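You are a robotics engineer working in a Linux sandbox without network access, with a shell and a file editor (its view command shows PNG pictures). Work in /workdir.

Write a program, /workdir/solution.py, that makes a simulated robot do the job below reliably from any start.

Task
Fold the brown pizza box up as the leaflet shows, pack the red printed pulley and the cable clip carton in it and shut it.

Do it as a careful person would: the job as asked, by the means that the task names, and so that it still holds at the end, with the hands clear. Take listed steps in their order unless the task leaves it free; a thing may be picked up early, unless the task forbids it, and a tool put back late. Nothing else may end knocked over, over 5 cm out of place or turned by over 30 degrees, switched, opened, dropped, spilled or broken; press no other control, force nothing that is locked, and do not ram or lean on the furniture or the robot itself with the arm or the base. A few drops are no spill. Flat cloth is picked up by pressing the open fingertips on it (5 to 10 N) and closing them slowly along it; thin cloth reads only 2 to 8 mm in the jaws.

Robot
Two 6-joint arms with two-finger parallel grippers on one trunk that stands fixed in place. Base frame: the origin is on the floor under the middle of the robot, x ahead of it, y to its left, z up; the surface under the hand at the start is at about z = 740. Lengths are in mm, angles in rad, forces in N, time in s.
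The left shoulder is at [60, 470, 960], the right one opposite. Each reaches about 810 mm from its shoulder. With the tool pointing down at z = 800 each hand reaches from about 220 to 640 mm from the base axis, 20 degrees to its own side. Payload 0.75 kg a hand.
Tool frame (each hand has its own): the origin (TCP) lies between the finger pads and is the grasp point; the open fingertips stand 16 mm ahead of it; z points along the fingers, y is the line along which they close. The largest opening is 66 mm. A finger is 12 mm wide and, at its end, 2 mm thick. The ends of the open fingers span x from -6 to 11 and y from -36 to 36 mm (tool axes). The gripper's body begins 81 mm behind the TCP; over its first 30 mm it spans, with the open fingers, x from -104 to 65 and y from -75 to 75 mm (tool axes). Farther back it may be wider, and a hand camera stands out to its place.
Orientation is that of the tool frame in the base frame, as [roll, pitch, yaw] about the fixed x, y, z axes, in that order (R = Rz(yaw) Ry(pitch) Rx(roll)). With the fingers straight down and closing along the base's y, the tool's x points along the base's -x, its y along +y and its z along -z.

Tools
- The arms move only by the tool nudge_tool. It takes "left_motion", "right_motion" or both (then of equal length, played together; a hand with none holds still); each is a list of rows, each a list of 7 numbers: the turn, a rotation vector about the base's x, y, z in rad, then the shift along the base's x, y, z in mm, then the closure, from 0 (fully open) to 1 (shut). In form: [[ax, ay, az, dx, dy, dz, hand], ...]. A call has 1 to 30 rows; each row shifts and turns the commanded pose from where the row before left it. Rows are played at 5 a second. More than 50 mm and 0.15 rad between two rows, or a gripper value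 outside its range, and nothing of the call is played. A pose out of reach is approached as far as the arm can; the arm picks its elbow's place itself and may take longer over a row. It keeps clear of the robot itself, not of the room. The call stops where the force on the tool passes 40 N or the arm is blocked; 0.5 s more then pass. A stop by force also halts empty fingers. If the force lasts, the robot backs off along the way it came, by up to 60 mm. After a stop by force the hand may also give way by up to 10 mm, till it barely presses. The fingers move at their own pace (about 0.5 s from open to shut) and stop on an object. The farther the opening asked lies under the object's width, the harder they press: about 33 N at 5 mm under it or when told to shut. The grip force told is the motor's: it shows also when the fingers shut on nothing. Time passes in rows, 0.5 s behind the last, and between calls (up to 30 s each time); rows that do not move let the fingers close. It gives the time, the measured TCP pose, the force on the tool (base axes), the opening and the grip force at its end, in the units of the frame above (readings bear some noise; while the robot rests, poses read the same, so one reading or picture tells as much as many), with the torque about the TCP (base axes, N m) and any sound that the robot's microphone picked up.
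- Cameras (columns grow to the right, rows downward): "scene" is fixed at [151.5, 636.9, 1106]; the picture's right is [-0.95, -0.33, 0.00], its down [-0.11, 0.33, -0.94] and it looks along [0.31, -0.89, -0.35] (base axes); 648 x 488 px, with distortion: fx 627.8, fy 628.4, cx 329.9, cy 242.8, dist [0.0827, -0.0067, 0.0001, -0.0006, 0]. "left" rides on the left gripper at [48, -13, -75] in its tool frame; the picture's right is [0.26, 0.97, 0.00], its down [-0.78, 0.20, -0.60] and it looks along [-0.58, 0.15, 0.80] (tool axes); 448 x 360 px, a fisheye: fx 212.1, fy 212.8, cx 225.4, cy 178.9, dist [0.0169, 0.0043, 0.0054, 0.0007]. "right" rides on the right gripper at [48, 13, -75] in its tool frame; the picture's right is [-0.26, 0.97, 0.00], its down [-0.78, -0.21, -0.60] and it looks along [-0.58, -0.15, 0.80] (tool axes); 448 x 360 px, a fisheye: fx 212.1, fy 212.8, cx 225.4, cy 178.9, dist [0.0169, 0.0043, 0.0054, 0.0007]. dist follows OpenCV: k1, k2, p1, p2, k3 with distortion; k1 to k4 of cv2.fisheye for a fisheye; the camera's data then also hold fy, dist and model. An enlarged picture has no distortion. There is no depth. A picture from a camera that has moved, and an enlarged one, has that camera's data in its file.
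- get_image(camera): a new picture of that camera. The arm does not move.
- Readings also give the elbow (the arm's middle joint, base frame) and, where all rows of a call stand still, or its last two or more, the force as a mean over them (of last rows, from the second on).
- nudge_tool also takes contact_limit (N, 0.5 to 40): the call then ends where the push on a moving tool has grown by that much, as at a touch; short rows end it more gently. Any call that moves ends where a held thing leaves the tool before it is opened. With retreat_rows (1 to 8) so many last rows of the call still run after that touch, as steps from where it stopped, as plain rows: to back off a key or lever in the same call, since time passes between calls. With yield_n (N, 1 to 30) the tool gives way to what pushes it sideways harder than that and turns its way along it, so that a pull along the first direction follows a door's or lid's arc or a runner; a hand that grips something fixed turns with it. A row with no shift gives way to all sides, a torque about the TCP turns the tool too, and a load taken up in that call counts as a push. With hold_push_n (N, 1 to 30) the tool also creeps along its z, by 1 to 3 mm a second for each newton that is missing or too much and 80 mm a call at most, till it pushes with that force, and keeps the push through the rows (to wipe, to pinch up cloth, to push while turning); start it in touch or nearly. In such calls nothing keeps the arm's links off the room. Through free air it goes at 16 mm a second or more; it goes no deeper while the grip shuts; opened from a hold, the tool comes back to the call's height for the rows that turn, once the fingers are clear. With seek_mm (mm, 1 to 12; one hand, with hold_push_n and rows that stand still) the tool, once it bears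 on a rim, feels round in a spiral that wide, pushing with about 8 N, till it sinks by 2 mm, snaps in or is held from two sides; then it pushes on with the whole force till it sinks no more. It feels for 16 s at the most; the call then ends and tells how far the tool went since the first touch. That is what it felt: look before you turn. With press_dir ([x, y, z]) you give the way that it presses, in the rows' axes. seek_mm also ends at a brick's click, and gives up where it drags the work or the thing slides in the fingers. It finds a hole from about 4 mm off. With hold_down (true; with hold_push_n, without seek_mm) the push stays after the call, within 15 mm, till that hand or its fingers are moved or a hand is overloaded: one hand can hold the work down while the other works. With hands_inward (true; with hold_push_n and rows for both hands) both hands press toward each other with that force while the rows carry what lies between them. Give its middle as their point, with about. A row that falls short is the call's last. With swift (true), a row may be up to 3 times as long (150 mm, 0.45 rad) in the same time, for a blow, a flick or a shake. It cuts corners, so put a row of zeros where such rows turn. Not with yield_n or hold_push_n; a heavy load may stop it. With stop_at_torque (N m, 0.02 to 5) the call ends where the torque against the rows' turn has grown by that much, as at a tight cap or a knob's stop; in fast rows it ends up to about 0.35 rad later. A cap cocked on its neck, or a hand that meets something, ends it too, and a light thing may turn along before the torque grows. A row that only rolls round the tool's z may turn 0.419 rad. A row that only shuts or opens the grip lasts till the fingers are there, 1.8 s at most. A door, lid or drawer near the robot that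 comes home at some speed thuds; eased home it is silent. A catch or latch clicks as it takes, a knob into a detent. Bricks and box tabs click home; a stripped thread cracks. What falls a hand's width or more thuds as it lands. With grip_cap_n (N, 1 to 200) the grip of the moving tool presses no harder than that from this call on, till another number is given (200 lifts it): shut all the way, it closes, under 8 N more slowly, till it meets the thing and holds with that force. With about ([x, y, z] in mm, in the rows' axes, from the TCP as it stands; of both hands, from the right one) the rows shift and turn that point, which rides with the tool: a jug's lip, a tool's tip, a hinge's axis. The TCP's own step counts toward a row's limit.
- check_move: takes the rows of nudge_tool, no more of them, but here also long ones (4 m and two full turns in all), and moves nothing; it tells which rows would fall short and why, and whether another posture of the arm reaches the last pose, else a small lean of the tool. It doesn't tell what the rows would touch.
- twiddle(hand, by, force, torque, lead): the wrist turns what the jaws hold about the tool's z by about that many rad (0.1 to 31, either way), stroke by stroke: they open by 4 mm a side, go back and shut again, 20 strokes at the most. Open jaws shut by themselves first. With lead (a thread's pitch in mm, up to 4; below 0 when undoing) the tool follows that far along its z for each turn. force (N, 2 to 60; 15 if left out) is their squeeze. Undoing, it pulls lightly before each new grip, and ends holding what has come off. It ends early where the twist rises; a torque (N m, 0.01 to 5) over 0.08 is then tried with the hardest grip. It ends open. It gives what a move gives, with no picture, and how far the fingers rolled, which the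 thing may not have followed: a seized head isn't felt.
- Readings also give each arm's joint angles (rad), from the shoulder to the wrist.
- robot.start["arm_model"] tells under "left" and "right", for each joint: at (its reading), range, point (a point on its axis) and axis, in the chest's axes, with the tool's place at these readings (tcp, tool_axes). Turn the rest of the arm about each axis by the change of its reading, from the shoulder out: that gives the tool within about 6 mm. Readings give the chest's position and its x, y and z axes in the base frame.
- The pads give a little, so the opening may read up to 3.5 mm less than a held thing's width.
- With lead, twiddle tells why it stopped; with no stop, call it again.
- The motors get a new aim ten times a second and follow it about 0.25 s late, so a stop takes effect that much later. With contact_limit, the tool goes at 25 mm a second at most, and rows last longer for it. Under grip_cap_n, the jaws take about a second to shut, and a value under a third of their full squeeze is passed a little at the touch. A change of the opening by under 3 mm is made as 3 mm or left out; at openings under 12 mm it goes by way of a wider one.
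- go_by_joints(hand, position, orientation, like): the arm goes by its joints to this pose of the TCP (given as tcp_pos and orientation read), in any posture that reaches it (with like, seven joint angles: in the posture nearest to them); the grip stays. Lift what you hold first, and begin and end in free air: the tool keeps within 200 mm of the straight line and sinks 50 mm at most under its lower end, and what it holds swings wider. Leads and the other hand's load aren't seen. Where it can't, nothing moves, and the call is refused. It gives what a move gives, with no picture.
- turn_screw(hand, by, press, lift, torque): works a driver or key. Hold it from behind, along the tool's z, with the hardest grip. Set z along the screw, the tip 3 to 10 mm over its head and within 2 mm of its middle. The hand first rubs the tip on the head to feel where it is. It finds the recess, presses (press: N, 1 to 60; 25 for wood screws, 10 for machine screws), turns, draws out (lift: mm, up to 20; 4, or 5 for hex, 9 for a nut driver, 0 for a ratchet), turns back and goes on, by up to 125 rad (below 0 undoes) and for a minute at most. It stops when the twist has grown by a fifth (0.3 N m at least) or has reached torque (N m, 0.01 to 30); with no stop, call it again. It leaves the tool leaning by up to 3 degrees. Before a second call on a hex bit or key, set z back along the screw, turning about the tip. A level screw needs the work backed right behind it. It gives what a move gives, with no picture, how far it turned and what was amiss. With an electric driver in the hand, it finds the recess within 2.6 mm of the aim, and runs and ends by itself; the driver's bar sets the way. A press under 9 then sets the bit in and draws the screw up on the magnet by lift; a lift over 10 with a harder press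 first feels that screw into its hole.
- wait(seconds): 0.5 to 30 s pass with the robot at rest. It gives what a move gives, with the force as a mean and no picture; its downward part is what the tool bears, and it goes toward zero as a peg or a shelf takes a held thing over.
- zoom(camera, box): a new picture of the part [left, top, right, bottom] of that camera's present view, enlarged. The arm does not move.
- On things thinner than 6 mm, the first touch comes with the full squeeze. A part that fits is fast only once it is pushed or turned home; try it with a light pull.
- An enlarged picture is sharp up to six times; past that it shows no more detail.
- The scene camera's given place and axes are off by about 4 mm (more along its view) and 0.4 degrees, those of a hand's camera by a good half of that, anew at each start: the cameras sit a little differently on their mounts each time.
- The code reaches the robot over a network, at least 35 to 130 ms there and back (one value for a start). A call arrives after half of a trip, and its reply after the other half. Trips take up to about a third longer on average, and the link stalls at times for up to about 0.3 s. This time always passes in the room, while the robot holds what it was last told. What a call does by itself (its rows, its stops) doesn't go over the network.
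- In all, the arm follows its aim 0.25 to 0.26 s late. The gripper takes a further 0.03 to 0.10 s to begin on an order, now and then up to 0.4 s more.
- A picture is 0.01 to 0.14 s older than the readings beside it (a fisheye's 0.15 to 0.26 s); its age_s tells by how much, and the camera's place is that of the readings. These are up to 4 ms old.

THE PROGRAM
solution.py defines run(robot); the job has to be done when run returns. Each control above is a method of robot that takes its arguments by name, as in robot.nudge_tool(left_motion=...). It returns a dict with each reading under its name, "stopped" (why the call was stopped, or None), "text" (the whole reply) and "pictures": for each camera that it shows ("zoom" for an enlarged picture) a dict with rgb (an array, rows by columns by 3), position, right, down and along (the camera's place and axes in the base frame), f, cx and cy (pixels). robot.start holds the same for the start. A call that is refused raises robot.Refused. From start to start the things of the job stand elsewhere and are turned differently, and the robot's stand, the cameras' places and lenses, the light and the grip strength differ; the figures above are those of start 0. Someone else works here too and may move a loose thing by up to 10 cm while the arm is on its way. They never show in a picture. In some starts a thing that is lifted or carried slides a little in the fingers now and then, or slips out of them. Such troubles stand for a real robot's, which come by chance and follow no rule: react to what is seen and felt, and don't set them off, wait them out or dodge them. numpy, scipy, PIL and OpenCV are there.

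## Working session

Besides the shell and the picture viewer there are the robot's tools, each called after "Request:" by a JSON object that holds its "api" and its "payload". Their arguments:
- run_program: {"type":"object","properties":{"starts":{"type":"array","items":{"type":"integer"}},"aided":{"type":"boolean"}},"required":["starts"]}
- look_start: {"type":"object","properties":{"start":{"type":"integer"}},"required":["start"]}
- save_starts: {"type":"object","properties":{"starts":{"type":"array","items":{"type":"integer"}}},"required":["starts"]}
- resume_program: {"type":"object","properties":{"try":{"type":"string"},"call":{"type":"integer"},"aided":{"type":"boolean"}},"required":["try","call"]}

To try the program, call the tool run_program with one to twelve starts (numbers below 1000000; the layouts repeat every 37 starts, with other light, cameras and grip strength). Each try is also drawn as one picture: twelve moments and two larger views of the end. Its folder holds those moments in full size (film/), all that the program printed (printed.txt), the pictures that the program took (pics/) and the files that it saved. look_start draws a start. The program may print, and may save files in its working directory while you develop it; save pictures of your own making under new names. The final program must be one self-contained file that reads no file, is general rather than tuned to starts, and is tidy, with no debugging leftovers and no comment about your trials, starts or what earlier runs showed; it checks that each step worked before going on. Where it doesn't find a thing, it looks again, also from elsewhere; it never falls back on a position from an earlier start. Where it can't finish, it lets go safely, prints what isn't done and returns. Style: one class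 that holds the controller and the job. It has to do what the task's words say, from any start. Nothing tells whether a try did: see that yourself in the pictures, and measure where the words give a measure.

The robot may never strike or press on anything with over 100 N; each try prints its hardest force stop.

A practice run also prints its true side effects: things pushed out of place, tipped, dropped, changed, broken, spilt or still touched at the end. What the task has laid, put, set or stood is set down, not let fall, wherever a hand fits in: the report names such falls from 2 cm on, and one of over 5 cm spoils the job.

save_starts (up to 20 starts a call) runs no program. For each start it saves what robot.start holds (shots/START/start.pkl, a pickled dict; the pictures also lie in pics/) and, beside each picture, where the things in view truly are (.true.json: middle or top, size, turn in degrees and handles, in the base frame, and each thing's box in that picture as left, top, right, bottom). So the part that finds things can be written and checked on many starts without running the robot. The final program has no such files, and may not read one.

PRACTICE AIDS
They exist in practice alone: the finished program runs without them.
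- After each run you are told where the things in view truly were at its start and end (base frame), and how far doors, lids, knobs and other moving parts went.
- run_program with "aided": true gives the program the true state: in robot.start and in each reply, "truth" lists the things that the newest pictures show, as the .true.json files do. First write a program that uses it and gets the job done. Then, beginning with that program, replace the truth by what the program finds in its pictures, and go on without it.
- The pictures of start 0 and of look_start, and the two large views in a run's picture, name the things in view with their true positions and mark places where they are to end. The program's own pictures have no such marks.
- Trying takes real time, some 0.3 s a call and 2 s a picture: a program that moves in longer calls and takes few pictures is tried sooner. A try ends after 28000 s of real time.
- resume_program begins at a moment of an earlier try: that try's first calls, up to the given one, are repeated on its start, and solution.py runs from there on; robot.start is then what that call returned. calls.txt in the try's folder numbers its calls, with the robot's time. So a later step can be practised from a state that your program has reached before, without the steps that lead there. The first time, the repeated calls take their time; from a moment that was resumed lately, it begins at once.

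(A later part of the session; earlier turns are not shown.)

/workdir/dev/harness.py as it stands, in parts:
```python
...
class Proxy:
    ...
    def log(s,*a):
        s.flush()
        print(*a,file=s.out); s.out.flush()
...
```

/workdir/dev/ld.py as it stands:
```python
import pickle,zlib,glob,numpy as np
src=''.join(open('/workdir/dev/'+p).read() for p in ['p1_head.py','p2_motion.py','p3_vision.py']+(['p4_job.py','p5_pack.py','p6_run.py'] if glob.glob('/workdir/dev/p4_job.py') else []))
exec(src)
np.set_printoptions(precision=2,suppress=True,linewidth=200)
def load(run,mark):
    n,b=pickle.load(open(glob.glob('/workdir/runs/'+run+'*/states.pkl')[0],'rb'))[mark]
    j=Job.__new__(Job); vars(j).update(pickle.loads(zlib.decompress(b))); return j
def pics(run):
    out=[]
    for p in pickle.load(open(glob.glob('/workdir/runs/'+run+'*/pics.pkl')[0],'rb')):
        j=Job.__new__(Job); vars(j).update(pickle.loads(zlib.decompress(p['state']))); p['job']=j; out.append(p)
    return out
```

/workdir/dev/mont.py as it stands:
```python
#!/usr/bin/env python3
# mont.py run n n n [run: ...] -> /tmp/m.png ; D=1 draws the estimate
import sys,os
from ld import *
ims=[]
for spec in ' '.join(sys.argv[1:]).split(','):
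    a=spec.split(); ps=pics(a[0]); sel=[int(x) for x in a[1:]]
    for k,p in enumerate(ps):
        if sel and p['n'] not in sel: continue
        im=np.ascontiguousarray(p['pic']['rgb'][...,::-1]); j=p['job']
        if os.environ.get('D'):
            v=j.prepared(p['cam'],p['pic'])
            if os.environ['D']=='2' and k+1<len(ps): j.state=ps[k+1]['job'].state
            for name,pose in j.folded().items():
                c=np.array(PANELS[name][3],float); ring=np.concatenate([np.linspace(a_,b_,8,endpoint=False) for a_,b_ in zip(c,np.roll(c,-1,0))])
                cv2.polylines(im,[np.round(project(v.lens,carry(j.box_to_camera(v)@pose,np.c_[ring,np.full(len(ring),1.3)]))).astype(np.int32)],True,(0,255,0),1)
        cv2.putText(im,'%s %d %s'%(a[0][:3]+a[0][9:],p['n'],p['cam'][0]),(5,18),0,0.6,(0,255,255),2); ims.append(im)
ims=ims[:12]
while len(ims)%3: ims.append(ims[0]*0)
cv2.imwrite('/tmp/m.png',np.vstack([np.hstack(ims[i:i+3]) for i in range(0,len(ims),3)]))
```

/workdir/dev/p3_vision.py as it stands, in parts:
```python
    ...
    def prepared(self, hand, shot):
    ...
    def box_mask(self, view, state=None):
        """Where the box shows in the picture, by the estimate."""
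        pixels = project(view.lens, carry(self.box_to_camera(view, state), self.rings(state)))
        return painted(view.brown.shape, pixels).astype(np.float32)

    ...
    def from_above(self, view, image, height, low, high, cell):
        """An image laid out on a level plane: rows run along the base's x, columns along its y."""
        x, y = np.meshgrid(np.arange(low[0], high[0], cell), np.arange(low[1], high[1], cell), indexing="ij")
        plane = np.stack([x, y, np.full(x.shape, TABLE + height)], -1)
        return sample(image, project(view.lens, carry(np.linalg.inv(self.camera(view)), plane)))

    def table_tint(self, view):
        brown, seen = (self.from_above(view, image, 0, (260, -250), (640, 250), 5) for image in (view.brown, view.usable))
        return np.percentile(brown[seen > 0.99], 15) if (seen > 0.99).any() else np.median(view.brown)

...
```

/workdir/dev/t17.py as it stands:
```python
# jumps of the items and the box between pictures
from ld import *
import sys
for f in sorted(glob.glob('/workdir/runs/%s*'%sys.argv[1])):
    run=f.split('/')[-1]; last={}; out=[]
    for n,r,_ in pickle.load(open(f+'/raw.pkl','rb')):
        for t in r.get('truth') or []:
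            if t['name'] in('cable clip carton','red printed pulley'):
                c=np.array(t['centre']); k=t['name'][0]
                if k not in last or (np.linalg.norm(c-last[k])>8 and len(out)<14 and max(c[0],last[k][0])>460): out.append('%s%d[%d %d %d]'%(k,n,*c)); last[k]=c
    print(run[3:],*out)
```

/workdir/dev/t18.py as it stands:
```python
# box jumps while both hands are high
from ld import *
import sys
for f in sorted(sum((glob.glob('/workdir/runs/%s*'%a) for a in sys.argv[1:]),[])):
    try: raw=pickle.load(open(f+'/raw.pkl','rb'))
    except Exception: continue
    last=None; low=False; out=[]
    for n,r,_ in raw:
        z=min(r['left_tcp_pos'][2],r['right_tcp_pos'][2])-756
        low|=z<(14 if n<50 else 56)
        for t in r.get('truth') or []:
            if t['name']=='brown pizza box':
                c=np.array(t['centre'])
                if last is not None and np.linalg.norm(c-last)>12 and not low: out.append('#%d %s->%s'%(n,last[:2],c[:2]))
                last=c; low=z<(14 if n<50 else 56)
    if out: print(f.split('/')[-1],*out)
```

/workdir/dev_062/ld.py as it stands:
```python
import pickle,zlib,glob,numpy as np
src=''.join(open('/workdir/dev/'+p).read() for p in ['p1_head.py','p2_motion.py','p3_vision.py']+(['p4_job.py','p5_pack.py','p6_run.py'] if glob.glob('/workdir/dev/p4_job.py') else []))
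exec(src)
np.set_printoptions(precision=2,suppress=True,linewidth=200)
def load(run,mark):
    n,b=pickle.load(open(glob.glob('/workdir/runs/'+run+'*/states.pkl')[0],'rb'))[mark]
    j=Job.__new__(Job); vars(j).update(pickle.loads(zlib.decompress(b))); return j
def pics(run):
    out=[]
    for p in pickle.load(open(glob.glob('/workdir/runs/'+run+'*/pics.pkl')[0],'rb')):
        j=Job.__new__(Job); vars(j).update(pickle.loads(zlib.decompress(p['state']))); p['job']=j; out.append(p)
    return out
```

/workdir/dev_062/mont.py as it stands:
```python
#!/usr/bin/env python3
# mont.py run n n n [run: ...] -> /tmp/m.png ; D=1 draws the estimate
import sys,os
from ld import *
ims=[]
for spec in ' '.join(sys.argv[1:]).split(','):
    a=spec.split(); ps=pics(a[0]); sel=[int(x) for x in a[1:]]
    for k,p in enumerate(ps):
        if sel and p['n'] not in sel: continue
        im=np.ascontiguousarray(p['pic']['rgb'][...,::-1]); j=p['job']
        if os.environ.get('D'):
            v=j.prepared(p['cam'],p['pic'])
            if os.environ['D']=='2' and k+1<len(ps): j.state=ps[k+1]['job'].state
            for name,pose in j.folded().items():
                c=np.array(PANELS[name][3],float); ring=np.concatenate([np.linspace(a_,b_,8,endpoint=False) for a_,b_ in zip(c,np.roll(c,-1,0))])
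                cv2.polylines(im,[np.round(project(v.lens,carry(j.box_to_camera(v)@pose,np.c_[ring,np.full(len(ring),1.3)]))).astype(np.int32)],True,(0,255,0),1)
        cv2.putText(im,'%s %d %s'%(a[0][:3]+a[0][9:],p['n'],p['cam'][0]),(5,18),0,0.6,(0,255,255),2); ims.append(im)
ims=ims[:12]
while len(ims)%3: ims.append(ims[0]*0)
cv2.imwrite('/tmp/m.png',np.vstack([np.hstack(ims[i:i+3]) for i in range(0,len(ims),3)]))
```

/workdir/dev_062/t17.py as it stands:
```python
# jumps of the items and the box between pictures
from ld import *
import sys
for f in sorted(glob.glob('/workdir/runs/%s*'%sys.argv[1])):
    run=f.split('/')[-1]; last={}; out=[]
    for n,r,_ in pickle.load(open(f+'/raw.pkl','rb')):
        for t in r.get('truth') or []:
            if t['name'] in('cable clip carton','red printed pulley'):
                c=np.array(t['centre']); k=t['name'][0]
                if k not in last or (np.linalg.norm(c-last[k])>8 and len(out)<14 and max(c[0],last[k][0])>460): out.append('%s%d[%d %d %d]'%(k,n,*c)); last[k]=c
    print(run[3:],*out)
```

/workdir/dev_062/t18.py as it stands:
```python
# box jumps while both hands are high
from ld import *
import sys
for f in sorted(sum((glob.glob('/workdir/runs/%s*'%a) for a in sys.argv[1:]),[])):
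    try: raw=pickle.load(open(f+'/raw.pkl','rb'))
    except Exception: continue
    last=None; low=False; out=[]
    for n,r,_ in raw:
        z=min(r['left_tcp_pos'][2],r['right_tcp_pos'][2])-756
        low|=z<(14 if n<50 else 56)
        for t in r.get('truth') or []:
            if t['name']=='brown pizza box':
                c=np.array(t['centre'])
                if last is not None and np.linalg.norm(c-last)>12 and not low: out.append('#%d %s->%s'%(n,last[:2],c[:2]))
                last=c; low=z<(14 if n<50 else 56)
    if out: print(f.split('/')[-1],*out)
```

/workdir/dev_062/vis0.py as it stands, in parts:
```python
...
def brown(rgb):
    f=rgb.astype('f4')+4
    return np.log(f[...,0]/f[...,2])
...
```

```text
truly, at the end (base frame, mm): brown pizza box middle [382.0, 76.0, 741.0], turned 179.0 degrees; brown pizza box inside top [382.0, 74.0, 743.0], turned 179.0 degrees; brown pizza box wall top middle [384.0, 160.0, 791.0], turned to 82.9 degrees (shut 90.0, open 0.0); brown pizza box back wall middle [381.0, -12.0, 766.0], turned to 87.5 degrees (shut 90.0, open 0.0); brown pizza box front wall middle [384.0, 163.0, 766.0], turned to 89.4 degrees (shut 90.0, open 0.0); brown pizza box lid flap middle [383.0, 151.0, 770.0], turned to 87.1 degrees (shut 90.0, open 0.0); brown pizza box inner wall middle [384.0, 156.0, 767.0], turned to 96.2 degrees (shut 90.0, open 0.0); red scrap tray middle [455.0, 295.0, 754.0], turned -90.0 degrees; brown pizza box lid middle [382.0, 69.0, 790.0], turned to 92.5 degrees (shut 90.0, open 0.0); black thumb nut middle [440.0, 438.0, 804.0], turned -90.0 degrees; brown pizza box right lid wing middle [309.0, 73.0, 772.0], turned to 102.1 degrees (shut 90.0, open 0.0); brown pizza box right side middle [300.0, 77.0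, 766.0], turned to 89.2 degrees (shut 90.0, open 0.0); brown pizza box left side middle [464.0, 75.0, 766.0], turned to 89.2 degrees (shut 90.0, open 0.0); big white gear middle [440.0, 500.0, 808.0], turned -90.0 degrees; green bearing cover middle [440.0, 500.0, 791.0], turned -90.0 degrees; leaflet middle [752.0, -63.0, 873.0], turned -88.0 degrees
truly, parts that move: brown pizza box right back ear turns from 90 (shut) to 0 (open) degrees: 0 at the start, -13.5 to 154 on the way, 89.6 at the end; brown pizza box right lid wing turns from 90 (shut) to 0 (open) degrees: 0 at the start, 0 to 172 on the way, 102.1 at the end; brown pizza box back wall turns from 90 (shut) to 0 (open) degrees: -0 at the start, -0.2 to 90.6 on the way, 87.5 at the end; brown pizza box lid turns from 90 (shut) to 0 (open) degrees: 0 at the start, -1.1 to 92.5 on the way, 92.5 at the end; brown pizza box right side turns from 90 (shut) to 0 (open) degrees: 0 at the start, 0 to 141.1 on the way, 89.2 at the end; brown pizza box right front ear turns from 90 (shut) to 0 (open) degrees: -0 at the start, -13.5 to 134.5 on the way, 89.6 at the end; brown pizza box front wall turns from 90 (shut) to 0 (open) degrees: -0 at the start, -2.1 to 90.5 on the way, 89.4 at the end; brown pizza box wall top turns from 90 (shut) to 0 (open) degrees: -0 at the start, -0 to 97.5 on the way, 82.9 at the end

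start 39: the program ran to its end; ended at 699 s after 434 calls; force stops 0; side effects: none; picture: runs/063_start39/film.png
truly, at the start (base frame, mm): brown pizza box middle [416.0, 74.0, 741.0], turned -180.0 degrees; red printed pulley middle [619.0, -61.0, 748.0], turned 167.0 degrees; brown pizza box inside top [416.0, 72.0, 743.0], turned -180.0 degrees; cable clip carton middle [584.0, 223.0, 748.0], turned 111.0 degrees; brown pizza box wall top middle [415.0, 213.0, 741.0], turned to -0.0 degrees (shut 90.0, open 0.0); brown pizza box inner wall middle [415.0, 240.0, 741.0], turned to 0.0 degrees (shut 90.0, open 0.0); brown pizza box front wall middle [415.0, 185.0, 741.0], turned to -0.0 degrees (shut 90.0, open 0.0); purple bed glue middle [287.0, -635.0, 787.0], turned -90.0 degrees; bed cleaner bottle middle [350.0, -590.0, 789.0], turned -90.0 degrees; brown pizza box right front ear middle [309.0, 185.0, 741.0], turned to -0.0 degrees (shut 90.0, open 0.0); red oil bottle middle [287.0, -700.0, 784.0], turned -90.0 degrees; orange dusting brush middle [287.0, -765.0, 782.0], turned -90.0 degrees; brown pizza box left front ear middle [521.0, 187.0, 741.0], turned to -0.0 degrees (shut 90.0, open 0.0); brown pizza box right side middle [310.0, 73.0, 741.0], turned to 0.0 degrees (shut 90.0, open 0.0); brown pizza box left side middle [522.0, 74.0, 741.0], turned to 0.0 degrees (shut 90.0, open 0.0); red scrap tray middle [505.0, 395.0, 754.0], turned -90.0 degrees
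truly, at the end (base frame, mm): brown pizza box inside top [379.0, 73.0, 743.0], turned -179.0 degrees; brown pizza box wall top middle [378.0, 159.0, 791.0], turned to 84.0 degrees (shut 90.0, open 0.0); brown pizza box back wall middle [380.0, -13.0, 766.0], turned to 87.8 degrees (shut 90.0, open 0.0); brown pizza box front wall middle [378.0, 162.0, 766.0], turned to 89.4 degrees (shut 90.0, open 0.0); brown pizza box lid flap middle [378.0, 150.0, 770.0], turned to 87.4 degrees (shut 90.0, open 0.0); brown pizza box inner wall middle [378.0, 155.0, 767.0], turned to 95.2 degrees (shut 90.0, open 0.0); brown pizza box lid middle [379.0, 68.0, 790.0], turned to 92.4 degrees (shut 90.0, open 0.0); brown pizza box right lid wing middle [306.0, 70.0, 772.0], turned to 102.2 degrees (shut 90.0, open 0.0); brown pizza box left side middle [461.0, 76.0, 766.0], turned to 89.3 degrees (shut 90.0, open 0.0); brown pizza box right side middle [298.0, 74.0, 766.0], turned to 89.5 degrees (shut 90.0, open 0.0); red scrap tray middle [505.0, 395.0, 754.0], turned -90.0 degrees; white carrying handle middle [325.0, -445.0, 790.0], turned 0.0 degrees; grey handle holder middle [325.0, -445.0, 750.0], turned -90.0 degrees; black thumb nut middle [490.0, 538.0, 804.0], turned -90.0 degrees; teal caddy middle [495.0, -491.0, 757.0], turned -90.0 degrees; big white gear middle [490.0, 600.0, 808.0], turned -90.0 degrees
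truly, parts that move: brown pizza box wall top turns from 90 (shut) to 0 (open) degrees: -0 at the start, -0 to 97.5 on the way, 84 at the end; brown pizza box inner wall turns from 90 (shut) to 0 (open) degrees: 0 at the start, 0 to 100.6 on the way, 95.2 at the end; brown pizza box front wall turns from 90 (shut) to 0 (open) degrees: -0 at the start, -0.4 to 90.6 on the way, 89.4 at the end; brown pizza box right front ear turns from 90 (shut) to 0 (open) degrees: -0 at the start, -13.8 to 134.9 on the way, 89.6 at the end; brown pizza box left front ear turns from 90 (shut) to 0 (open) degrees: -0 at the start, -5.2 to 139.3 on the way, 89.6 at the end; brown pizza box right side turns from 90 (shut) to 0 (open) degrees: 0 at the start, 0 to 141.2 on the way, 89.5 at the end; brown pizza box left side turns from 90 (shut) to 0 (open) degrees: 0 at the start, 0 to 137.1 on the way, 89.3 at the end; brown pizza box lid turns from 90 (shut) to 0 (open) degrees: 0 at the start, -1.2 to 92.4 on the way, 92.4 at the end
shut_lid : the box does not look as expected

start 40: the program ran to its end; ended at 691 s after 418 calls; force stops 0; side effects: none; picture: runs/063_start40/film.png
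truly, at the start (base frame, mm): brown pizza box middle [376.0, -2.0, 741.0], turned 168.0 degrees; red printed pulley middle [544.0, -101.0, 748.0], turned 149.0 degrees; brown pizza box inside top [375.0, -4.0, 743.0], turned 168.0 degrees; cable clip carton middle [568.0, 125.0, 748.0], turned -11.0 degrees; brown pizza box lid middle [329.0, -215.0, 741.0], turned to 0.0 degrees (shut 90.0, open 0.0); brown pizza box back wall middle [352.0, -111.0, 741.0], turned to -0.0 degrees (shut 90.0, open 0.0); brown pizza box left lid wing middle [422.0, -238.0, 741.0], turned to 0.0 degrees (shut 90.0, open 0.0); brown pizza box left back ear middle [455.0, -133.0, 741.0], turned to 0.0 degrees (shut 90.0, open 0.0); brown pizza box right lid wing middle [234.0, -197.0, 741.0], turned to 0.0 degrees (shut 90.0, open 0.0); brown pizza box lid flap middle [307.0, -314.0, 741.0], turned to 0.0 degrees (shut 90.0, open 0.0); brown pizza box right back ear middle [248.0, -88.0, 741.0], turned to 0.0 degrees (shut 90.0, open 0.0); brown pizza box right front ear middle [296.0, 130.0, 741.0], turned to -0.0 degrees (shut 90.0, open 0.0); brown pizza box front wall middle [400.0, 106.0, 741.0], turned to -0.0 degrees (shut 90.0, open 0.0); brown pizza box wall top middle [406.0, 134.0, 741.0], turned to -0.0 degrees (shut 90.0, open 0.0); brown pizza box left side middle [479.0, -25.0, 741.0], turned to 0.0 degrees (shut 90.0, open 0.0); brown pizza box inner wall middle [411.0, 160.0, 741.0], turned to 0.0 degrees (shut 90.0, open 0.0)
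truly, at the end (base frame, mm): brown pizza box wall top middle [373.0, 160.0, 791.0], turned to 84.4 degrees (shut 90.0, open 0.0); brown pizza box back wall middle [380.0, -11.0, 766.0], turned to 87.4 degrees (shut 90.0, open 0.0); brown pizza box lid flap middle [373.0, 151.0, 772.0], turned to 87.5 degrees (shut 90.0, open 0.0); brown pizza box front wall middle [373.0, 163.0, 766.0], turned to 89.4 degrees (shut 90.0, open 0.0); brown pizza box inner wall middle [373.0, 156.0, 767.0], turned to 94.8 degrees (shut 90.0, open 0.0); brown pizza box lid middle [377.0, 69.0, 791.0], turned to 92.1 degrees (shut 90.0, open 0.0); red scrap tray middle [455.0, 345.0, 754.0], turned -90.0 degrees; brown pizza box left side middle [458.0, 79.0, 766.0], turned to 89.2 degrees (shut 90.0, open 0.0); brown pizza box right lid wing middle [304.0, 70.0, 772.0], turned to 102.2 degrees (shut 90.0, open 0.0); brown pizza box right side middle [295.0, 73.0, 766.0], turned to 89.2 degrees (shut 90.0, open 0.0); black thumb nut middle [440.0, 488.0, 804.0], turned -90.0 degrees; big white gear middle [440.0, 550.0, 808.0], turned -90.0 degrees; white carrying handle middle [275.0, -495.0, 790.0], turned 0.0 degrees; green bearing cover middle [440.0, 550.0, 791.0], turned -90.0 degrees; new drive shaft middle [440.0, 550.0, 790.0], turned -90.0 degrees; grey handle holder middle [275.0, -495.0, 750.0], turned -90.0 degrees
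truly, parts that move: brown pizza box lid turns from 90 (shut) to 0 (open) degrees: 0 at the start, -1.2 to 92.1 on the way, 92.1 at the end; brown pizza box back wall turns from 90 (shut) to 0 (open) degrees: -0 at the start, -0.6 to 90.6 on the way, 87.4 at the end; brown pizza box left lid wing turns from 90 (shut) to 0 (open) degrees: 0 at the start, 0 to 167.3 on the way, 99 at the end; brown pizza box left back ear turns from 90 (shut) to 0 (open) degrees: 0 at the start, -2.9 to 161.1 on the way, 89.7 at the end; brown pizza box right lid wing turns from 90 (shut) to 0 (open) degrees: 0 at the start, 0 to 172 on the way, 102.2 at the end; brown pizza box lid flap turns from 90 (shut) to 0 (open) degrees: 0 at the start, 0 to 126.1 on the way, 87.5 at the end; brown pizza box right back ear turns from 90 (shut) to 0 (open) degrees: 0 at the start, -9.9 to 150.5 on the way, 89.6 at the end; brown pizza box right front ear turns from 90 (shut) to 0 (open) degrees: -0 at the start, -10 to 136.4 on the way, 89.6 at the end

start 41: the program ran to its end; ended at 757 s after 458 calls; force stops 0; side effects: none; picture: runs/063_start41/film.png
truly, at the start (base frame, mm): brown pizza box middle [362.0, 58.0, 741.0], turned -150.0 degrees; red printed pulley middle [605.0, 107.0, 748.0], turned -29.0 degrees; brown pizza box inside top [363.0, 56.0, 743.0], turned -150.0 degrees; cable clip carton middle [595.0, -26.0, 748.0], turned -9.0 degrees; brown pizza box right back ear middle [326.0, -91.0, 741.0], turned to 0.0 degrees (shut 90.0, open 0.0); brown pizza box left front ear middle [398.0, 208.0, 741.0], turned to -0.0 degrees (shut 90.0, open 0.0); brown pizza box back wall middle [418.0, -39.0, 741.0], turned to -0.0 degrees (shut 90.0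, open 0.0); brown pizza box right lid wing middle [390.0, -181.0, 741.0], turned to 0.0 degrees (shut 90.0, open 0.0); brown pizza box right side middle [270.0, 4.0, 741.0], turned to 0.0 degrees (shut 90.0, open 0.0); brown pizza box front wall middle [306.0, 154.0, 741.0], turned to -0.0 degrees (shut 90.0, open 0.0); brown pizza box wall top middle [293.0, 178.0, 741.0], turned to -0.0 degrees (shut 90.0, open 0.0); brown pizza box left side middle [454.0, 111.0, 741.0], turned to 0.0 degrees (shut 90.0, open 0.0); brown pizza box inner wall middle [279.0, 202.0, 741.0], turned to 0.0 degrees (shut 90.0, open 0.0); brown pizza box lid middle [471.0, -130.0, 741.0], turned to 0.0 degrees (shut 90.0, open 0.0); red scrap tray middle [455.0, 345.0, 754.0], turned -90.0 degrees; brown pizza box right front ear middle [214.0, 102.0, 741.0], turned to -0.0 degrees (shut 90.0, open 0.0)
truly, at the end (base frame, mm): brown pizza box inside top [381.0, 68.0, 743.0], turned 180.0 degrees; brown pizza box wall top middle [381.0, 154.0, 791.0], turned to 81.2 degrees (shut 90.0, open 0.0); brown pizza box back wall middle [381.0, -17.0, 766.0], turned to 87.6 degrees (shut 90.0, open 0.0); brown pizza box front wall middle [381.0, 157.0, 766.0], turned to 89.5 degrees (shut 90.0, open 0.0); brown pizza box lid flap middle [381.0, 146.0, 771.0], turned to 87.4 degrees (shut 90.0, open 0.0); brown pizza box inner wall middle [381.0, 150.0, 767.0], turned to 97.9 degrees (shut 90.0, open 0.0); red scrap tray middle [455.0, 345.0, 754.0], turned -90.0 degrees; brown pizza box lid middle [381.0, 63.0, 791.0], turned to 92.3 degrees (shut 90.0, open 0.0); brown pizza box right lid wing middle [308.0, 67.0, 772.0], turned to 102.2 degrees (shut 90.0, open 0.0); brown pizza box left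 side middle [463.0, 70.0, 766.0], turned to 89.2 degrees (shut 90.0, open 0.0); brown pizza box right side middle [299.0, 70.0, 766.0], turned to 89.2 degrees (shut 90.0, open 0.0); black thumb nut middle [440.0, 488.0, 804.0], turned -90.0 degrees; white carrying handle middle [275.0, -495.0, 790.0], turned 0.0 degrees; big white gear middle [440.0, 550.0, 808.0], turned -90.0 degrees; green bearing cover middle [440.0, 550.0, 791.0], turned -90.0 degrees; grey handle holder middle [275.0, -495.0, 750.0], turned -90.0 degrees
truly, parts that move: brown pizza box right back ear turns from 90 (shut) to 0 (open) degrees: 0 at the start, -8.3 to 152.5 on the way, 89.8 at the end; brown pizza box left front ear turns from 90 (shut) to 0 (open) degrees: -0 at the start, -5.3 to 138.1 on the way, 89.6 at the end; brown pizza box back wall turns from 90 (shut) to 0 (open) degrees: -0 at the start, -0.5 to 90.6 on the way, 87.6 at the end; brown pizza box right lid wing turns from 90 (shut) to 0 (open) degrees: 0 at the start, 0 to 172 on the way, 102.2 at the end; brown pizza box right side turns from 90 (shut) to 0 (open) degrees: 0 at the start, 0 to 138.6 on the way, 89.2 at the end; brown pizza box front wall turns from 90 (shut) to 0 (open) degrees: -0 at the start, -0.6 to 90.5 on the way, 89.5 at the end; brown pizza box wall top turns from 90 (shut) to 0 (open) degrees: -0 at the start, -0 to 97.2 on the way, 81.2 at the end; brown pizza box left side turns from 90 (shut) to 0 (open) degrees: 0 at the start, 0 to 137.1 on the way, 89.2 at the end
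fold_wall near: the near wall does not stand

start 42: the program ran to its end; ended at 591 s after 359 calls; force stops 0; side effects: none; picture: runs/063_start42/film.png
truly, at the start (base frame, mm): brown pizza box middle [385.0, 95.0, 741.0], turned 174.0 degrees; red printed pulley middle [557.0, 130.0, 748.0], turned -78.0 degrees; brown pizza box inside top [385.0, 93.0, 743.0], turned 174.0 degrees; cable clip carton middle [542.0, -111.0, 748.0], turned 17.0 degrees; bed cleaner bottle middle [300.0, -640.0, 789.0], turned -90.0 degrees; purple bed glue middle [237.0, -685.0, 787.0], turned -90.0 degrees; red oil bottle middle [237.0, -750.0, 784.0], turned -90.0 degrees; orange dusting brush middle [237.0, -815.0, 782.0], turned -90.0 degrees; teal caddy middle [445.0, -541.0, 757.0], turned -90.0 degrees; white carrying handle middle [275.0, -495.0, 790.0], turned 0.0 degrees; brown pizza box front wall middle [397.0, 205.0, 741.0], turned to -0.0 degrees (shut 90.0, open 0.0); brown pizza box wall top middle [400.0, 233.0, 741.0], turned to -0.0 degrees (shut 90.0, open 0.0); brown pizza box right front ear middle [292.0, 218.0, 741.0], turned to -0.0 degrees (shut 90.0, open 0.0); brown pizza box inner wall middle [403.0, 260.0, 741.0], turned to 0.0 degrees (shut 90.0, open 0.0); grey handle holder middle [275.0, -495.0, 750.0], turned -90.0 degrees; brown pizza box right side middle [280.0, 106.0, 741.0], turned to 0.0 degrees (shut 90.0, open 0.0)
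truly, at the end (base frame, mm): brown pizza box middle [381.0, 146.0, 741.0], turned -179.0 degrees; red printed pulley middle [557.0, 130.0, 748.0], turned -78.0 degrees; brown pizza box inside top [381.0, 145.0, 743.0], turned -179.0 degrees; cable clip carton middle [551.0, -111.0, 748.0], turned 16.0 degrees; brown pizza box wall top middle [380.0, 230.0, 791.0], turned to 81.9 degrees (shut 90.0, open 0.0); brown pizza box right front ear middle [328.0, 229.0, 766.0], turned to 89.6 degrees (shut 90.0, open 0.0); brown pizza box front wall middle [380.0, 233.0, 766.0], turned to 89.5 degrees (shut 90.0, open 0.0); brown pizza box inner wall middle [380.0, 226.0, 767.0], turned to 97.2 degrees (shut 90.0, open 0.0); brown pizza box right side middle [299.0, 145.0, 766.0], turned to 89.8 degrees (shut 90.0, open 0.0); red scrap tray middle [455.0, 345.0, 754.0], turned -90.0 degrees; brown pizza box left side middle [463.0, 147.0, 766.0], turned to 88.9 degrees (shut 90.0, open 0.0); brown pizza box right back ear middle [328.0, 65.0, 766.0], turned to 95.2 degrees (shut 90.0, open 0.0); brown pizza box lid flap middle [383.0, -57.0, 930.0], turned to 55.6 degrees (shut 90.0, open 0.0); black thumb nut middle [440.0, 488.0, 804.0], turned -90.0 degrees; brown pizza box left back ear middle [436.0, 66.0, 766.0], turned to 95.0 degrees (shut 90.0, open 0.0); brown pizza box back wall middle [382.0, 42.0, 758.0], turned to 42.2 degrees (shut 90.0, open 0.0)
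truly, parts that move: brown pizza box front wall turns from 90 (shut) to 0 (open) degrees: -0 at the start, -0 to 90.5 on the way, 89.5 at the end; brown pizza box wall top turns from 90 (shut) to 0 (open) degrees: -0 at the start, -0 to 96.9 on the way, 81.9 at the end; brown pizza box right front ear turns from 90 (shut) to 0 (open) degrees: -0 at the start, -10.3 to 135 on the way, 89.6 at the end; brown pizza box inner wall turns from 90 (shut) to 0 (open) degrees: 0 at the start, 0 to 100.3 on the way, 97.2 at the end; brown pizza box right side turns from 90 (shut) to 0 (open) degrees: 0 at the start, 0 to 139.5 on the way, 89.8 at the end; brown pizza box lid turns from 90 (shut) to 0 (open) degrees: 0 at the start, -1.1 to 33.2 on the way, 14.8 at the end; brown pizza box lid flap turns from 90 (shut) to 0 (open) degrees: 0 at the start, 0 to 121.6 on the way, 55.6 at the end; brown pizza box left lid wing turns from 90 (shut) to 0 (open) degrees: 0 at the start, 0 to 172 on the way, 102.1 at the end
pack carton: the left hand has no proper hold of the front wall
pack carton: the left hand has no proper hold of the front wall
pack carton: the left hand has no proper hold of the front wall
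pack carton: the left hand has no proper hold of the front wall
EXC Trouble('the left hand has no proper hold of the front wall')

start 43: the program ran to its end; ended at 684 s after 432 calls; force stops 0; side effects: none; picture: runs/063_start43/film.png
truly, at the start (base frame, mm): brown pizza box middle [424.0, -28.0, 741.0], turned -159.0 degrees; red printed pulley middle [646.0, 85.0, 748.0], turned 87.0 degrees; brown pizza box inside top [425.0, -29.0, 743.0], turned -159.0 degrees; cable clip carton middle [628.0, -110.0, 748.0], turned 156.0 degrees; purple bed glue middle [287.0, -735.0, 787.0], turned -90.0 degrees; bed cleaner bottle middle [350.0, -690.0, 789.0], turned -90.0 degrees; red oil bottle middle [287.0, -800.0, 784.0], turned -90.0 degrees; orange dusting brush middle [287.0, -865.0, 782.0], turned -90.0 degrees; white carrying handle middle [325.0, -545.0, 790.0], turned 0.0 degrees; grey handle holder middle [325.0, -545.0, 750.0], turned -90.0 degrees; teal caddy middle [495.0, -591.0, 757.0], turned -90.0 degrees; brown pizza box inner wall middle [364.0, 128.0, 741.0], turned to 0.0 degrees (shut 90.0, open 0.0); brown pizza box wall top middle [374.0, 102.0, 741.0], turned to -0.0 degrees (shut 90.0, open 0.0); brown pizza box front wall middle [384.0, 76.0, 741.0], turned to -0.0 degrees (shut 90.0, open 0.0); brown pizza box right front ear middle [285.0, 39.0, 741.0], turned to -0.0 degrees (shut 90.0, open 0.0); brown pizza box left front ear middle [482.0, 116.0, 741.0], turned to -0.0 degrees (shut 90.0, open 0.0)
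truly, at the end (base frame, mm): brown pizza box wall top middle [378.0, 157.0, 791.0], turned to 88.5 degrees (shut 90.0, open 0.0); brown pizza box back wall middle [376.0, -14.0, 766.0], turned to 87.7 degrees (shut 90.0, open 0.0); brown pizza box lid flap middle [378.0, 149.0, 774.0], turned to 88.5 degrees (shut 90.0, open 0.0); brown pizza box front wall middle [378.0, 161.0, 766.0], turned to 89.4 degrees (shut 90.0, open 0.0); brown pizza box lid middle [377.0, 67.0, 792.0], turned to 91.0 degrees (shut 90.0, open 0.0); red scrap tray middle [505.0, 295.0, 754.0], turned -90.0 degrees; brown pizza box right lid wing middle [304.0, 72.0, 774.0], turned to 102.3 degrees (shut 90.0, open 0.0); brown pizza box left side middle [459.0, 73.0, 766.0], turned to 89.2 degrees (shut 90.0, open 0.0); brown pizza box right side middle [295.0, 75.0, 766.0], turned to 89.2 degrees (shut 90.0, open 0.0); black thumb nut middle [490.0, 438.0, 804.0], turned -90.0 degrees; big white gear middle [490.0, 500.0, 808.0], turned -90.0 degrees; green bearing cover middle [490.0, 500.0, 791.0], turned -90.0 degrees; new drive shaft middle [490.0, 500.0, 790.0], turned -90.0 degrees; white carrying handle middle [325.0, -545.0, 790.0], turned 0.0 degrees; grey handle holder middle [325.0, -545.0, 750.0], turned -90.0 degrees; leaflet middle [792.0, -215.0, 873.0], turned -90.0 degrees
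truly, parts that move: brown pizza box inner wall turns from 90 (shut) to 0 (open) degrees: 0 at the start, 0 to 100.2 on the way, 90.7 at the end; brown pizza box wall top turns from 90 (shut) to 0 (open) degrees: -0 at the start, -0 to 96.9 on the way, 88.5 at the end; brown pizza box front wall turns from 90 (shut) to 0 (open) degrees: -0 at the start, -1.7 to 90.5 on the way, 89.4 at the end; brown pizza box right front ear turns from 90 (shut) to 0 (open) degrees: -0 at the start, -6.8 to 137.3 on the way, 89.6 at the end; brown pizza box left front ear turns from 90 (shut) to 0 (open) degrees: -0 at the start, -2.9 to 139.7 on the way, 89.6 at the end; brown pizza box right back ear turns from 90 (shut) to 0 (open) degrees: 0 at the start, -6.8 to 157.7 on the way, 92.6 at the end; brown pizza box back wall turns from 90 (shut) to 0 (open) degrees: -0 at the start, -0.3 to 90.6 on the way, 87.7 at the end; brown pizza box right side turns from 90 (shut) to 0 (open) degrees: 0 at the start, 0 to 137.8 on the way, 89.2 at the end
shut_lid : the box does not look as expected

start 44: the program ran to its end; ended at 641 s after 409 calls; force stops 0; side effects: none; picture: runs/063_start44/film.png
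truly, at the start (base frame, mm): brown pizza box middle [439.0, 204.0, 741.0], turned 173.0 degrees; red printed pulley middle [644.0, 136.0, 748.0], turned -147.0 degrees; brown pizza box inside top [438.0, 202.0, 743.0], turned 173.0 degrees; cable clip carton middle [635.0, -68.0, 748.0], turned 69.0 degrees; brown pizza box lid flap middle [398.0, -112.0, 741.0], turned to 0.0 degrees (shut 90.0, open 0.0); brown pizza box right lid wing middle [315.0, -2.0, 741.0], turned to 0.0 degrees (shut 90.0, open 0.0); brown pizza box lid middle [411.0, -11.0, 741.0], turned to 0.0 degrees (shut 90.0, open 0.0); brown pizza box right side middle [333.0, 218.0, 741.0], turned to 0.0 degrees (shut 90.0, open 0.0); brown pizza box front wall middle [453.0, 314.0, 741.0], turned to -0.0 degrees (shut 90.0, open 0.0); brown pizza box right front ear middle [348.0, 329.0, 741.0], turned to -0.0 degrees (shut 90.0, open 0.0); brown pizza box left lid wing middle [506.0, -27.0, 741.0], turned to 0.0 degrees (shut 90.0, open 0.0); brown pizza box wall top middle [456.0, 342.0, 741.0], turned to -0.0 degrees (shut 90.0, open 0.0); brown pizza box right back ear middle [319.0, 108.0, 741.0], turned to 0.0 degrees (shut 90.0, open 0.0); brown pizza box back wall middle [424.0, 94.0, 741.0], turned to -0.0 degrees (shut 90.0, open 0.0); brown pizza box inner wall middle [460.0, 369.0, 741.0], turned to 0.0 degrees (shut 90.0, open 0.0); brown pizza box left side middle [544.0, 190.0, 741.0], turned to 0.0 degrees (shut 90.0, open 0.0)
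truly, at the end (base frame, mm): brown pizza box middle [347.0, 0.0, 741.0], turned 92.0 degrees; red printed pulley middle [644.0, 136.0, 748.0], turned -147.0 degrees; brown pizza box inside top [346.0, 0.0, 743.0], turned 92.0 degrees; cable clip carton middle [655.0, 13.0, 748.0], turned 70.0 degrees; brown pizza box wall top middle [431.0, 3.0, 791.0], turned to 81.4 degrees (shut 90.0, open 0.0); brown pizza box front wall middle [434.0, 3.0, 766.0], turned to 89.5 degrees (shut 90.0, open 0.0); brown pizza box inner wall middle [427.0, 3.0, 767.0], turned to 97.7 degrees (shut 90.0, open 0.0); brown pizza box right side middle [345.0, 82.0, 766.0], turned to 88.8 degrees (shut 90.0, open 0.0); brown pizza box left side middle [350.0, -82.0, 766.0], turned to 88.8 degrees (shut 90.0, open 0.0); white carrying handle middle [325.0, -345.0, 790.0], turned 0.0 degrees; brown pizza box right back ear middle [263.0, 52.0, 767.0], turned to 91.2 degrees (shut 90.0, open 0.0); teal caddy middle [495.0, -391.0, 757.0], turned -90.0 degrees; leaflet middle [812.0, 142.0, 873.0], turned -91.0 degrees; brown pizza box left back ear middle [267.0, -57.0, 767.0], turned to 92.6 degrees (shut 90.0, open 0.0); brown pizza box right lid wing middle [190.0, 70.0, 855.0], turned to 99.6 degrees (shut 90.0, open 0.0); brown pizza box left lid wing middle [194.0, -78.0, 855.0], turned to 99.4 degrees (shut 90.0, open 0.0)
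truly, parts that move: brown pizza box lid flap turns from 90 (shut) to 0 (open) degrees: 0 at the start, 0 to 120.3 on the way, 57.7 at the end; brown pizza box right lid wing turns from 90 (shut) to 0 (open) degrees: 0 at the start, 0 to 167.7 on the way, 99.6 at the end; brown pizza box lid turns from 90 (shut) to 0 (open) degrees: 0 at the start, -1.3 to 35 on the way, 16.3 at the end; brown pizza box right side turns from 90 (shut) to 0 (open) degrees: 0 at the start, 0 to 139.4 on the way, 88.8 at the end; brown pizza box front wall turns from 90 (shut) to 0 (open) degrees: -0 at the start, -1.6 to 90.3 on the way, 89.5 at the end; brown pizza box right front ear turns from 90 (shut) to 0 (open) degrees: -0 at the start, -10.1 to 136.7 on the way, 89.6 at the end; brown pizza box left lid wing turns from 90 (shut) to 0 (open) degrees: 0 at the start, 0 to 167.6 on the way, 99.4 at the end; brown pizza box wall top turns from 90 (shut) to 0 (open) degrees: -0 at the start, -0 to 96 on the way, 81.4 at the end
pack carton: the left hand can't reach [650.  16. 799.]
pack carton: the left hand can't reach [652.  16. 799.]
pack carton: the left hand can't reach [656.  11. 799.]
pack carton: the left hand can't reach [661.  10. 799.]
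EXC Trouble("the left hand can't reach [661.  10. 799.]")
```

```bash
cd /workdir; ./ls_ 063 | grep -E "start|!!"; n=$(grep -o "mark s11 call [0-9]*" runs/063_start42*/log.txt | grep -o "[0-9]*$"); ./cl 063_start42 $n $((n+9)) 220; python dev/t17.py 063
```

```text
063_start11
063_start12
063_start15
   !! #185  fold_wing far: the far wing does not stand
063_start17
   !! #346  pack carton: the left hand finds nothing to bear on
063_start37
063_start38
063_start39
   !! #389  shut_lid : the box does not look as expected
063_start40
063_start41
   !! #100  fold_wall near: the near wall does not stand
063_start42
   !! #305  pack carton: the left hand has no proper hold of the front wall
   !! #321  pack carton: the left hand has no proper hold of the front wall
   !! #337  pack carton: the left hand has no proper hold of the front wall
   !! #353  pack carton: the left hand has no proper hold of the front wall
   !! #359  EXC Trouble('the left hand has no proper hold of the front wall')
063_start43
   !! #387  shut_lid : the box does not look as expected
063_start44
   !! #335  pack carton: the left hand can't reach [650.  16. 799.]
   !! #357  pack carton: the left hand can't reach [652.  16. 799.]
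   !! #379  pack carton: the left hand can't reach [656.  11. 799.]
   !! #401  pack carton: the left hand can't reach [661.  10. 799.]
   !! #409  EXC Trouble("the left hand can't reach [661.  10. 799.]")
#300 pic right
 fit l 0.84 [382 158 -1] BW=46 LID=15
 fit r 0.81 [386 157 -0] LID=12
 fit l 0.7 [383 159 -0] BW=39 LID=20
 fit r 0.81 [385 158 -0] BW=46 LID=13
 fit l 0.52 [384 156 1] BW=10 LID=45
 fit r 0.34 [384 156 1]
 judged 0 cover 0.88
== mark s11 call 300
== step 11 pack the carton
#301 510s L[4 108 133] lag[4 -2 3] F[4 -2 -2] w66 R[61 -457 202] lag[4 0 2] F[-4 0 -1] w66
#302 512s
#303 pic left
 fit l 0.62 [388 180 0] BW=46 LID=12
#304 513s L[0 86 61] lag[0 3 -1] F[1 -1 1] w40
#305 515s L[1 86 22] lag[0 3 -2] F[2 0 1] w0 box[381 146 741] 1
!! TROUBLE pack carton: the left hand has no proper hold of the front wall
#306 516s L[0 86 22] lag[0 3 -2] F[1 0 1] w0 R[53 -481 202] lag[4 -1 2] F[1 -1 2] w66
#307 517s R[52 -481 202] lag[4 -1 2] F[0 0 2] w66
#308 518s L[0 85 21] lag[0 2 -3] F[0 0 1] w14
#309 520s L[-12 81 74] lag[-2 -2 1] F[1 -2 -2] w14
_start11 r1[586 10 748] c1[575 118 748] c326[514 143 748] c336[308 1 819] r356[505 138 748] r366[367 -4 821]
_start12 r1[637 84 748] c1[573 -159 748] c334[518 -158 748] c344[292 0 822] r364[518 149 748] r374[358 -1 822]
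_start15 r1[573 210 748] c1[570 -207 748] c340[517 -204 748] c350[290 9 821] r369[517 209 748] r379[357 2 821]
_start17 r1[581 -8 748] c1[585 87 748] c337[631 107 749] c338[653 117 748] c374[519 146 748] c384[299 -5 823] r403[519 -143 748] r413[357 3 823]
_start37 r1[580 16 748] c1[602 -98 748] c336[517 -141 748] c346[297 10 824] r366[515 147 748] r376[350 3 824]
_start38 r1[596 -76 748] c1[587 59 748] c333[518 146 748] c343[301 5 813] r382[522 -146 748] r392[362 7 820]
_start39 r1[619 -61 748] c1[584 223 748] c327[592 219 748] c329[519 217 748] c339[300 3 821] r360[514 -131 748] r370[355 9 821]
_start40 r1[544 -101 748] c1[568 125 748] c327[510 144 748] c337[293 5 817] r356[512 -135 748] r366[354 12 821]
_start41 r1[605 107 748] c1[595 -26 748] c367[512 -153 748] c377[297 4 821] r396[514 139 748] r406[353 1 822]
_start42 r1[557 130 748] c1[542 -111 748] c177[551 -111 748]
_start43 r1[646 85 748] c1[628 -110 748] c328[506 -138 748] c338[302 7 822] r358[514 149 748] r368[363 5 819]
_start44 r1[644 136 748] c1[635 -68 748] c324[646 -24 748] c325[655 13 748]
```

```bash
cd /workdir; ./cl 063_start42 313 322 200; echo; ./cl 063_start17 330 347 200; echo; ./cl 063_start44 318 336 200;  cd dev; D=2 python mont.py "063_start42 299 303 315, 063_start39 388 389, 063_start43 387"
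```

```text
#313 528s R[56 -409 258] lag[-3 2 -2] F[-4 -3 -2] w66
#314 530s
#315 pic left
#316 pic right
 fit l 0.76 [385 174 1] FL=54
 fit r 0.71 [384 170 0]
 judged 0 cover 0.59
#317 534s L[-1 108 135] lag[-1 -2 5] F[4 -3 -1] w66 R[56 -470 200] lag[1 0 -0] F[4 0 0] w66
#318 535s
#319 pic left
 fit l 0.61 [382 184 0]
#320 536s L[-4 83 64] lag[-4 0 2] F[2 -1 1] w40
#321 538s L[-2 82 24] lag[-3 -1 -0] F[0 0 2] w0
!! TROUBLE pack carton: the left hand has no proper hold of the front wall
#322 539s L[-3 82 23] lag[-3 -1 -1] F[1 1 2] w0 R[57 -483 200] lag[0 1 0] F[6 1 -1] w66

#330 pic left
 item carton 0.83 [584 81 33] ([585.0, 87.0, 748], -57.0, 0)
#331 532s R[188 164 161] lag[-4 -2 1] F[3 -4 0] w66
#332 533s
#333 pic right
 item carton 0.59 [583 93 32] ([585.0, 87.0, 748], -57.0, 0)
#334 536s L[-98 214 72] lag[2 -1 1] F[0 0 2] w66
#335 537s
#336 pic left
 item carton 0.71 [582 82 33] ([585.0, 87.0, 748], -57.0, 0)
#337 538s L[-78 237 26] lag[1 -3 -1] F[1 0 2] w0
#338 539s L[-81 234 10] lag[-1 -6 -11] F[-2 -1 1] w0
#339 540s L[-81 233 8] lag[-1 -7 -12] F[-2 -3 3] w0
#340 541s L[-81 233 6] lag[-2 -6 -12] F[-2 -4 1] w0
#341 541s L[-81 233 3] lag[-2 -7 -12] F[-3 -5 3] w0
#342 542s L[-82 233 1] lag[-2 -7 -12] F[-3 -7 2] w0
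#343 543s L[-82 233 -1] lag[-2 -7 -12] F[-4 -6 3] w0
#344 544s L[-81 234 -1] lag[-2 -6 -11] F[-4 -8 3] w0
#345 544s L[-80 234 -1] lag[-1 -5 -9] F[-5 -7 5] w0
#346 545s L[-79 236 -1] lag[0 -4 -6] F[-3 -4 4] w0
!! TROUBLE pack carton: the left hand finds nothing to bear on
#347 546s L[-79 238 0] lag[1 -2 -5] F[-1 -4 1] w0 R[187 168 162] lag[-4 3 2] F[-2 2 1] w66

#318 538s L[-184 174 158] lag[0 4 -2] F[3 5 -1] w66
#319 539s
#320 pic left
 item carton 0.81 [631 -70 159] ([635.0, -68.0, 748], 69.0, 0)
#321 542s R[195 158 159] lag[0 -3 -1] F[2 -5 0] w66
#322 544s
#323 pic right
 item carton 0.84 [635 -66 159] ([635.0, -68.0, 748], 69.0, 0)
#324 546s R[102 248 57] lag[2 -2 -3] F[-1 0 2] w66
#325 548s
#326 pic right
 item carton 0.19 [649 15 166] ([655.0, 13.0, 748], 70.0, 0)
#327 549s L[-184 171 159] lag[0 0 -1] F[3 7 -1] w66
#328 550s
#329 pic left
 item carton 0.84 [653 11 159] ([655.0, 13.0, 748], 70.0, 0)
#330 552s R[193 164 161] lag[-3 4 1] F[-3 5 -1] w66
#331 553s
#332 pic right
 item carton 0.82 [656 16 159] ([655.0, 13.0, 748], 70.0, 0)
#333 556s L[-32 256 45] lag[6 -8 -2] F[-3 -4 1] w66
#334 557s
#335 pic left
 item carton 0.93 [658 11 159] ([655.0, 13.0, 748], 70.0, 0)
!! TROUBLE pack carton: the left hand can't reach [650 16 799]
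#336 559s L[-35 260 44] lag[3 -5 -2] F[-6 -6 1] w66 R[197 160 159] lag[1 0 -1] F[-4 6 0] w66
```

View /tmp/m.png

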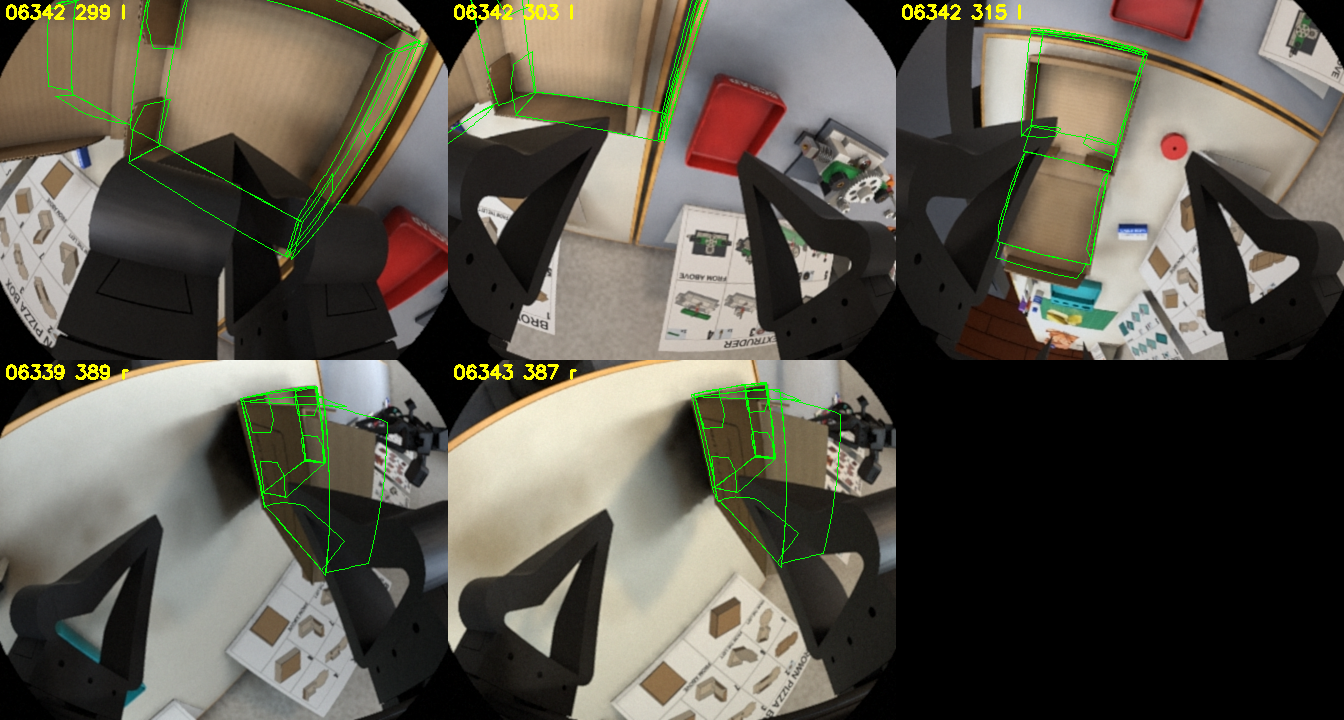

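```bash
cd /workdir/dev; python t18.py 063 | cut -c1-200; cat > t23.py <<'E'
from ld import *
np.set_printoptions(precision=2,suppress=True,linewidth=200)
for run in sorted(glob.glob('/workdir/runs/063_start*')):
    name=run.split('/')[-1]; ps=pics(name); E=[];C=[]
    for k,p in enumerate(ps[:-1]):
        j=ps[k+1]['job']; 
        if j.room is None or p['cam']!='left': continue
        v=j.prepared(p['cam'],p['pic']); t=j.table_tint(v)
        lg=np.log(v.rgb); ref=np.percentile(v.rgb[...,0],80)
        m=cv2.erode(j.box_mask(v),np.ones((13,13)))*v.usable>0
        if m.sum()>5000: C.append(np.r_[np.percentile(v.brown[m]-t,[5,50,95,99.5])])
        e=j.from_above(v,v.brown-t,0,(300,j.room.left-6),(600,j.room.left+14),1); u=j.from_above(v,v.usable,0,(300,j.room.left-6),(600,j.room.left+14),1)
        ok=u.min(1)>0.5
        if ok.sum()>60: E.append(np.percentile(e[ok].max(1),[20,50,80]))
    print(name,'card',np.median(C,0),'max',np.max(C,0),'edging',np.median(E,0) if E else None,len(E))
E
python t23.py
```

```text
063_start11 card [0.21 0.33 0.57 0.65] max [0.34 0.46 1.34 1.46] edging [0.71 0.79 1.  ] 23
063_start12 card [0.21 0.29 0.47 0.66] max [0.32 0.4  0.98 1.71] edging [1.15 1.24 1.51] 13
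063_start15 card [0.21 0.28 0.49 0.58] max [0.29 0.36 0.99 1.21] edging [1.05 1.1  1.16] 13
063_start17 card [0.27 0.34 0.59 0.71] max [0.45 0.5  0.98 1.59] edging [0.97 1.03 1.16] 14
063_start37 card [0.21 0.32 0.48 0.6 ] max [0.33 0.42 1.03 1.23] edging [1.04 1.09 1.15] 13
063_start38 card [0.24 0.31 0.57 0.64] max [0.33 0.41 1.04 1.73] edging [0.36 0.48 1.26] 18
063_start39 card [0.22 0.3  0.49 0.6 ] max [0.31 0.39 1.02 1.25] edging [1.16 1.21 1.31] 13
063_start40 card [0.2  0.33 0.55 0.67] max [0.39 0.43 0.96 1.4 ] edging [0.8  0.84 1.2 ] 12
063_start41 card [0.24 0.29 0.43 0.57] max [0.32 0.38 1.29 1.37] edging [0.99 1.06 1.19] 14
063_start42 card [0.22 0.3  0.54 0.64] max [0.28 0.37 0.67 0.8 ] edging [0.71 0.75 0.78] 12
063_start43 card [0.2  0.34 0.59 0.66] max [0.36 0.47 1.04 1.75] edging [0.34 0.8  1.07] 19
063_start44 card [0.24 0.29 0.38 0.57] max [0.27 0.34 0.58 0.68] edging [1.83 1.91 1.98] 7
```

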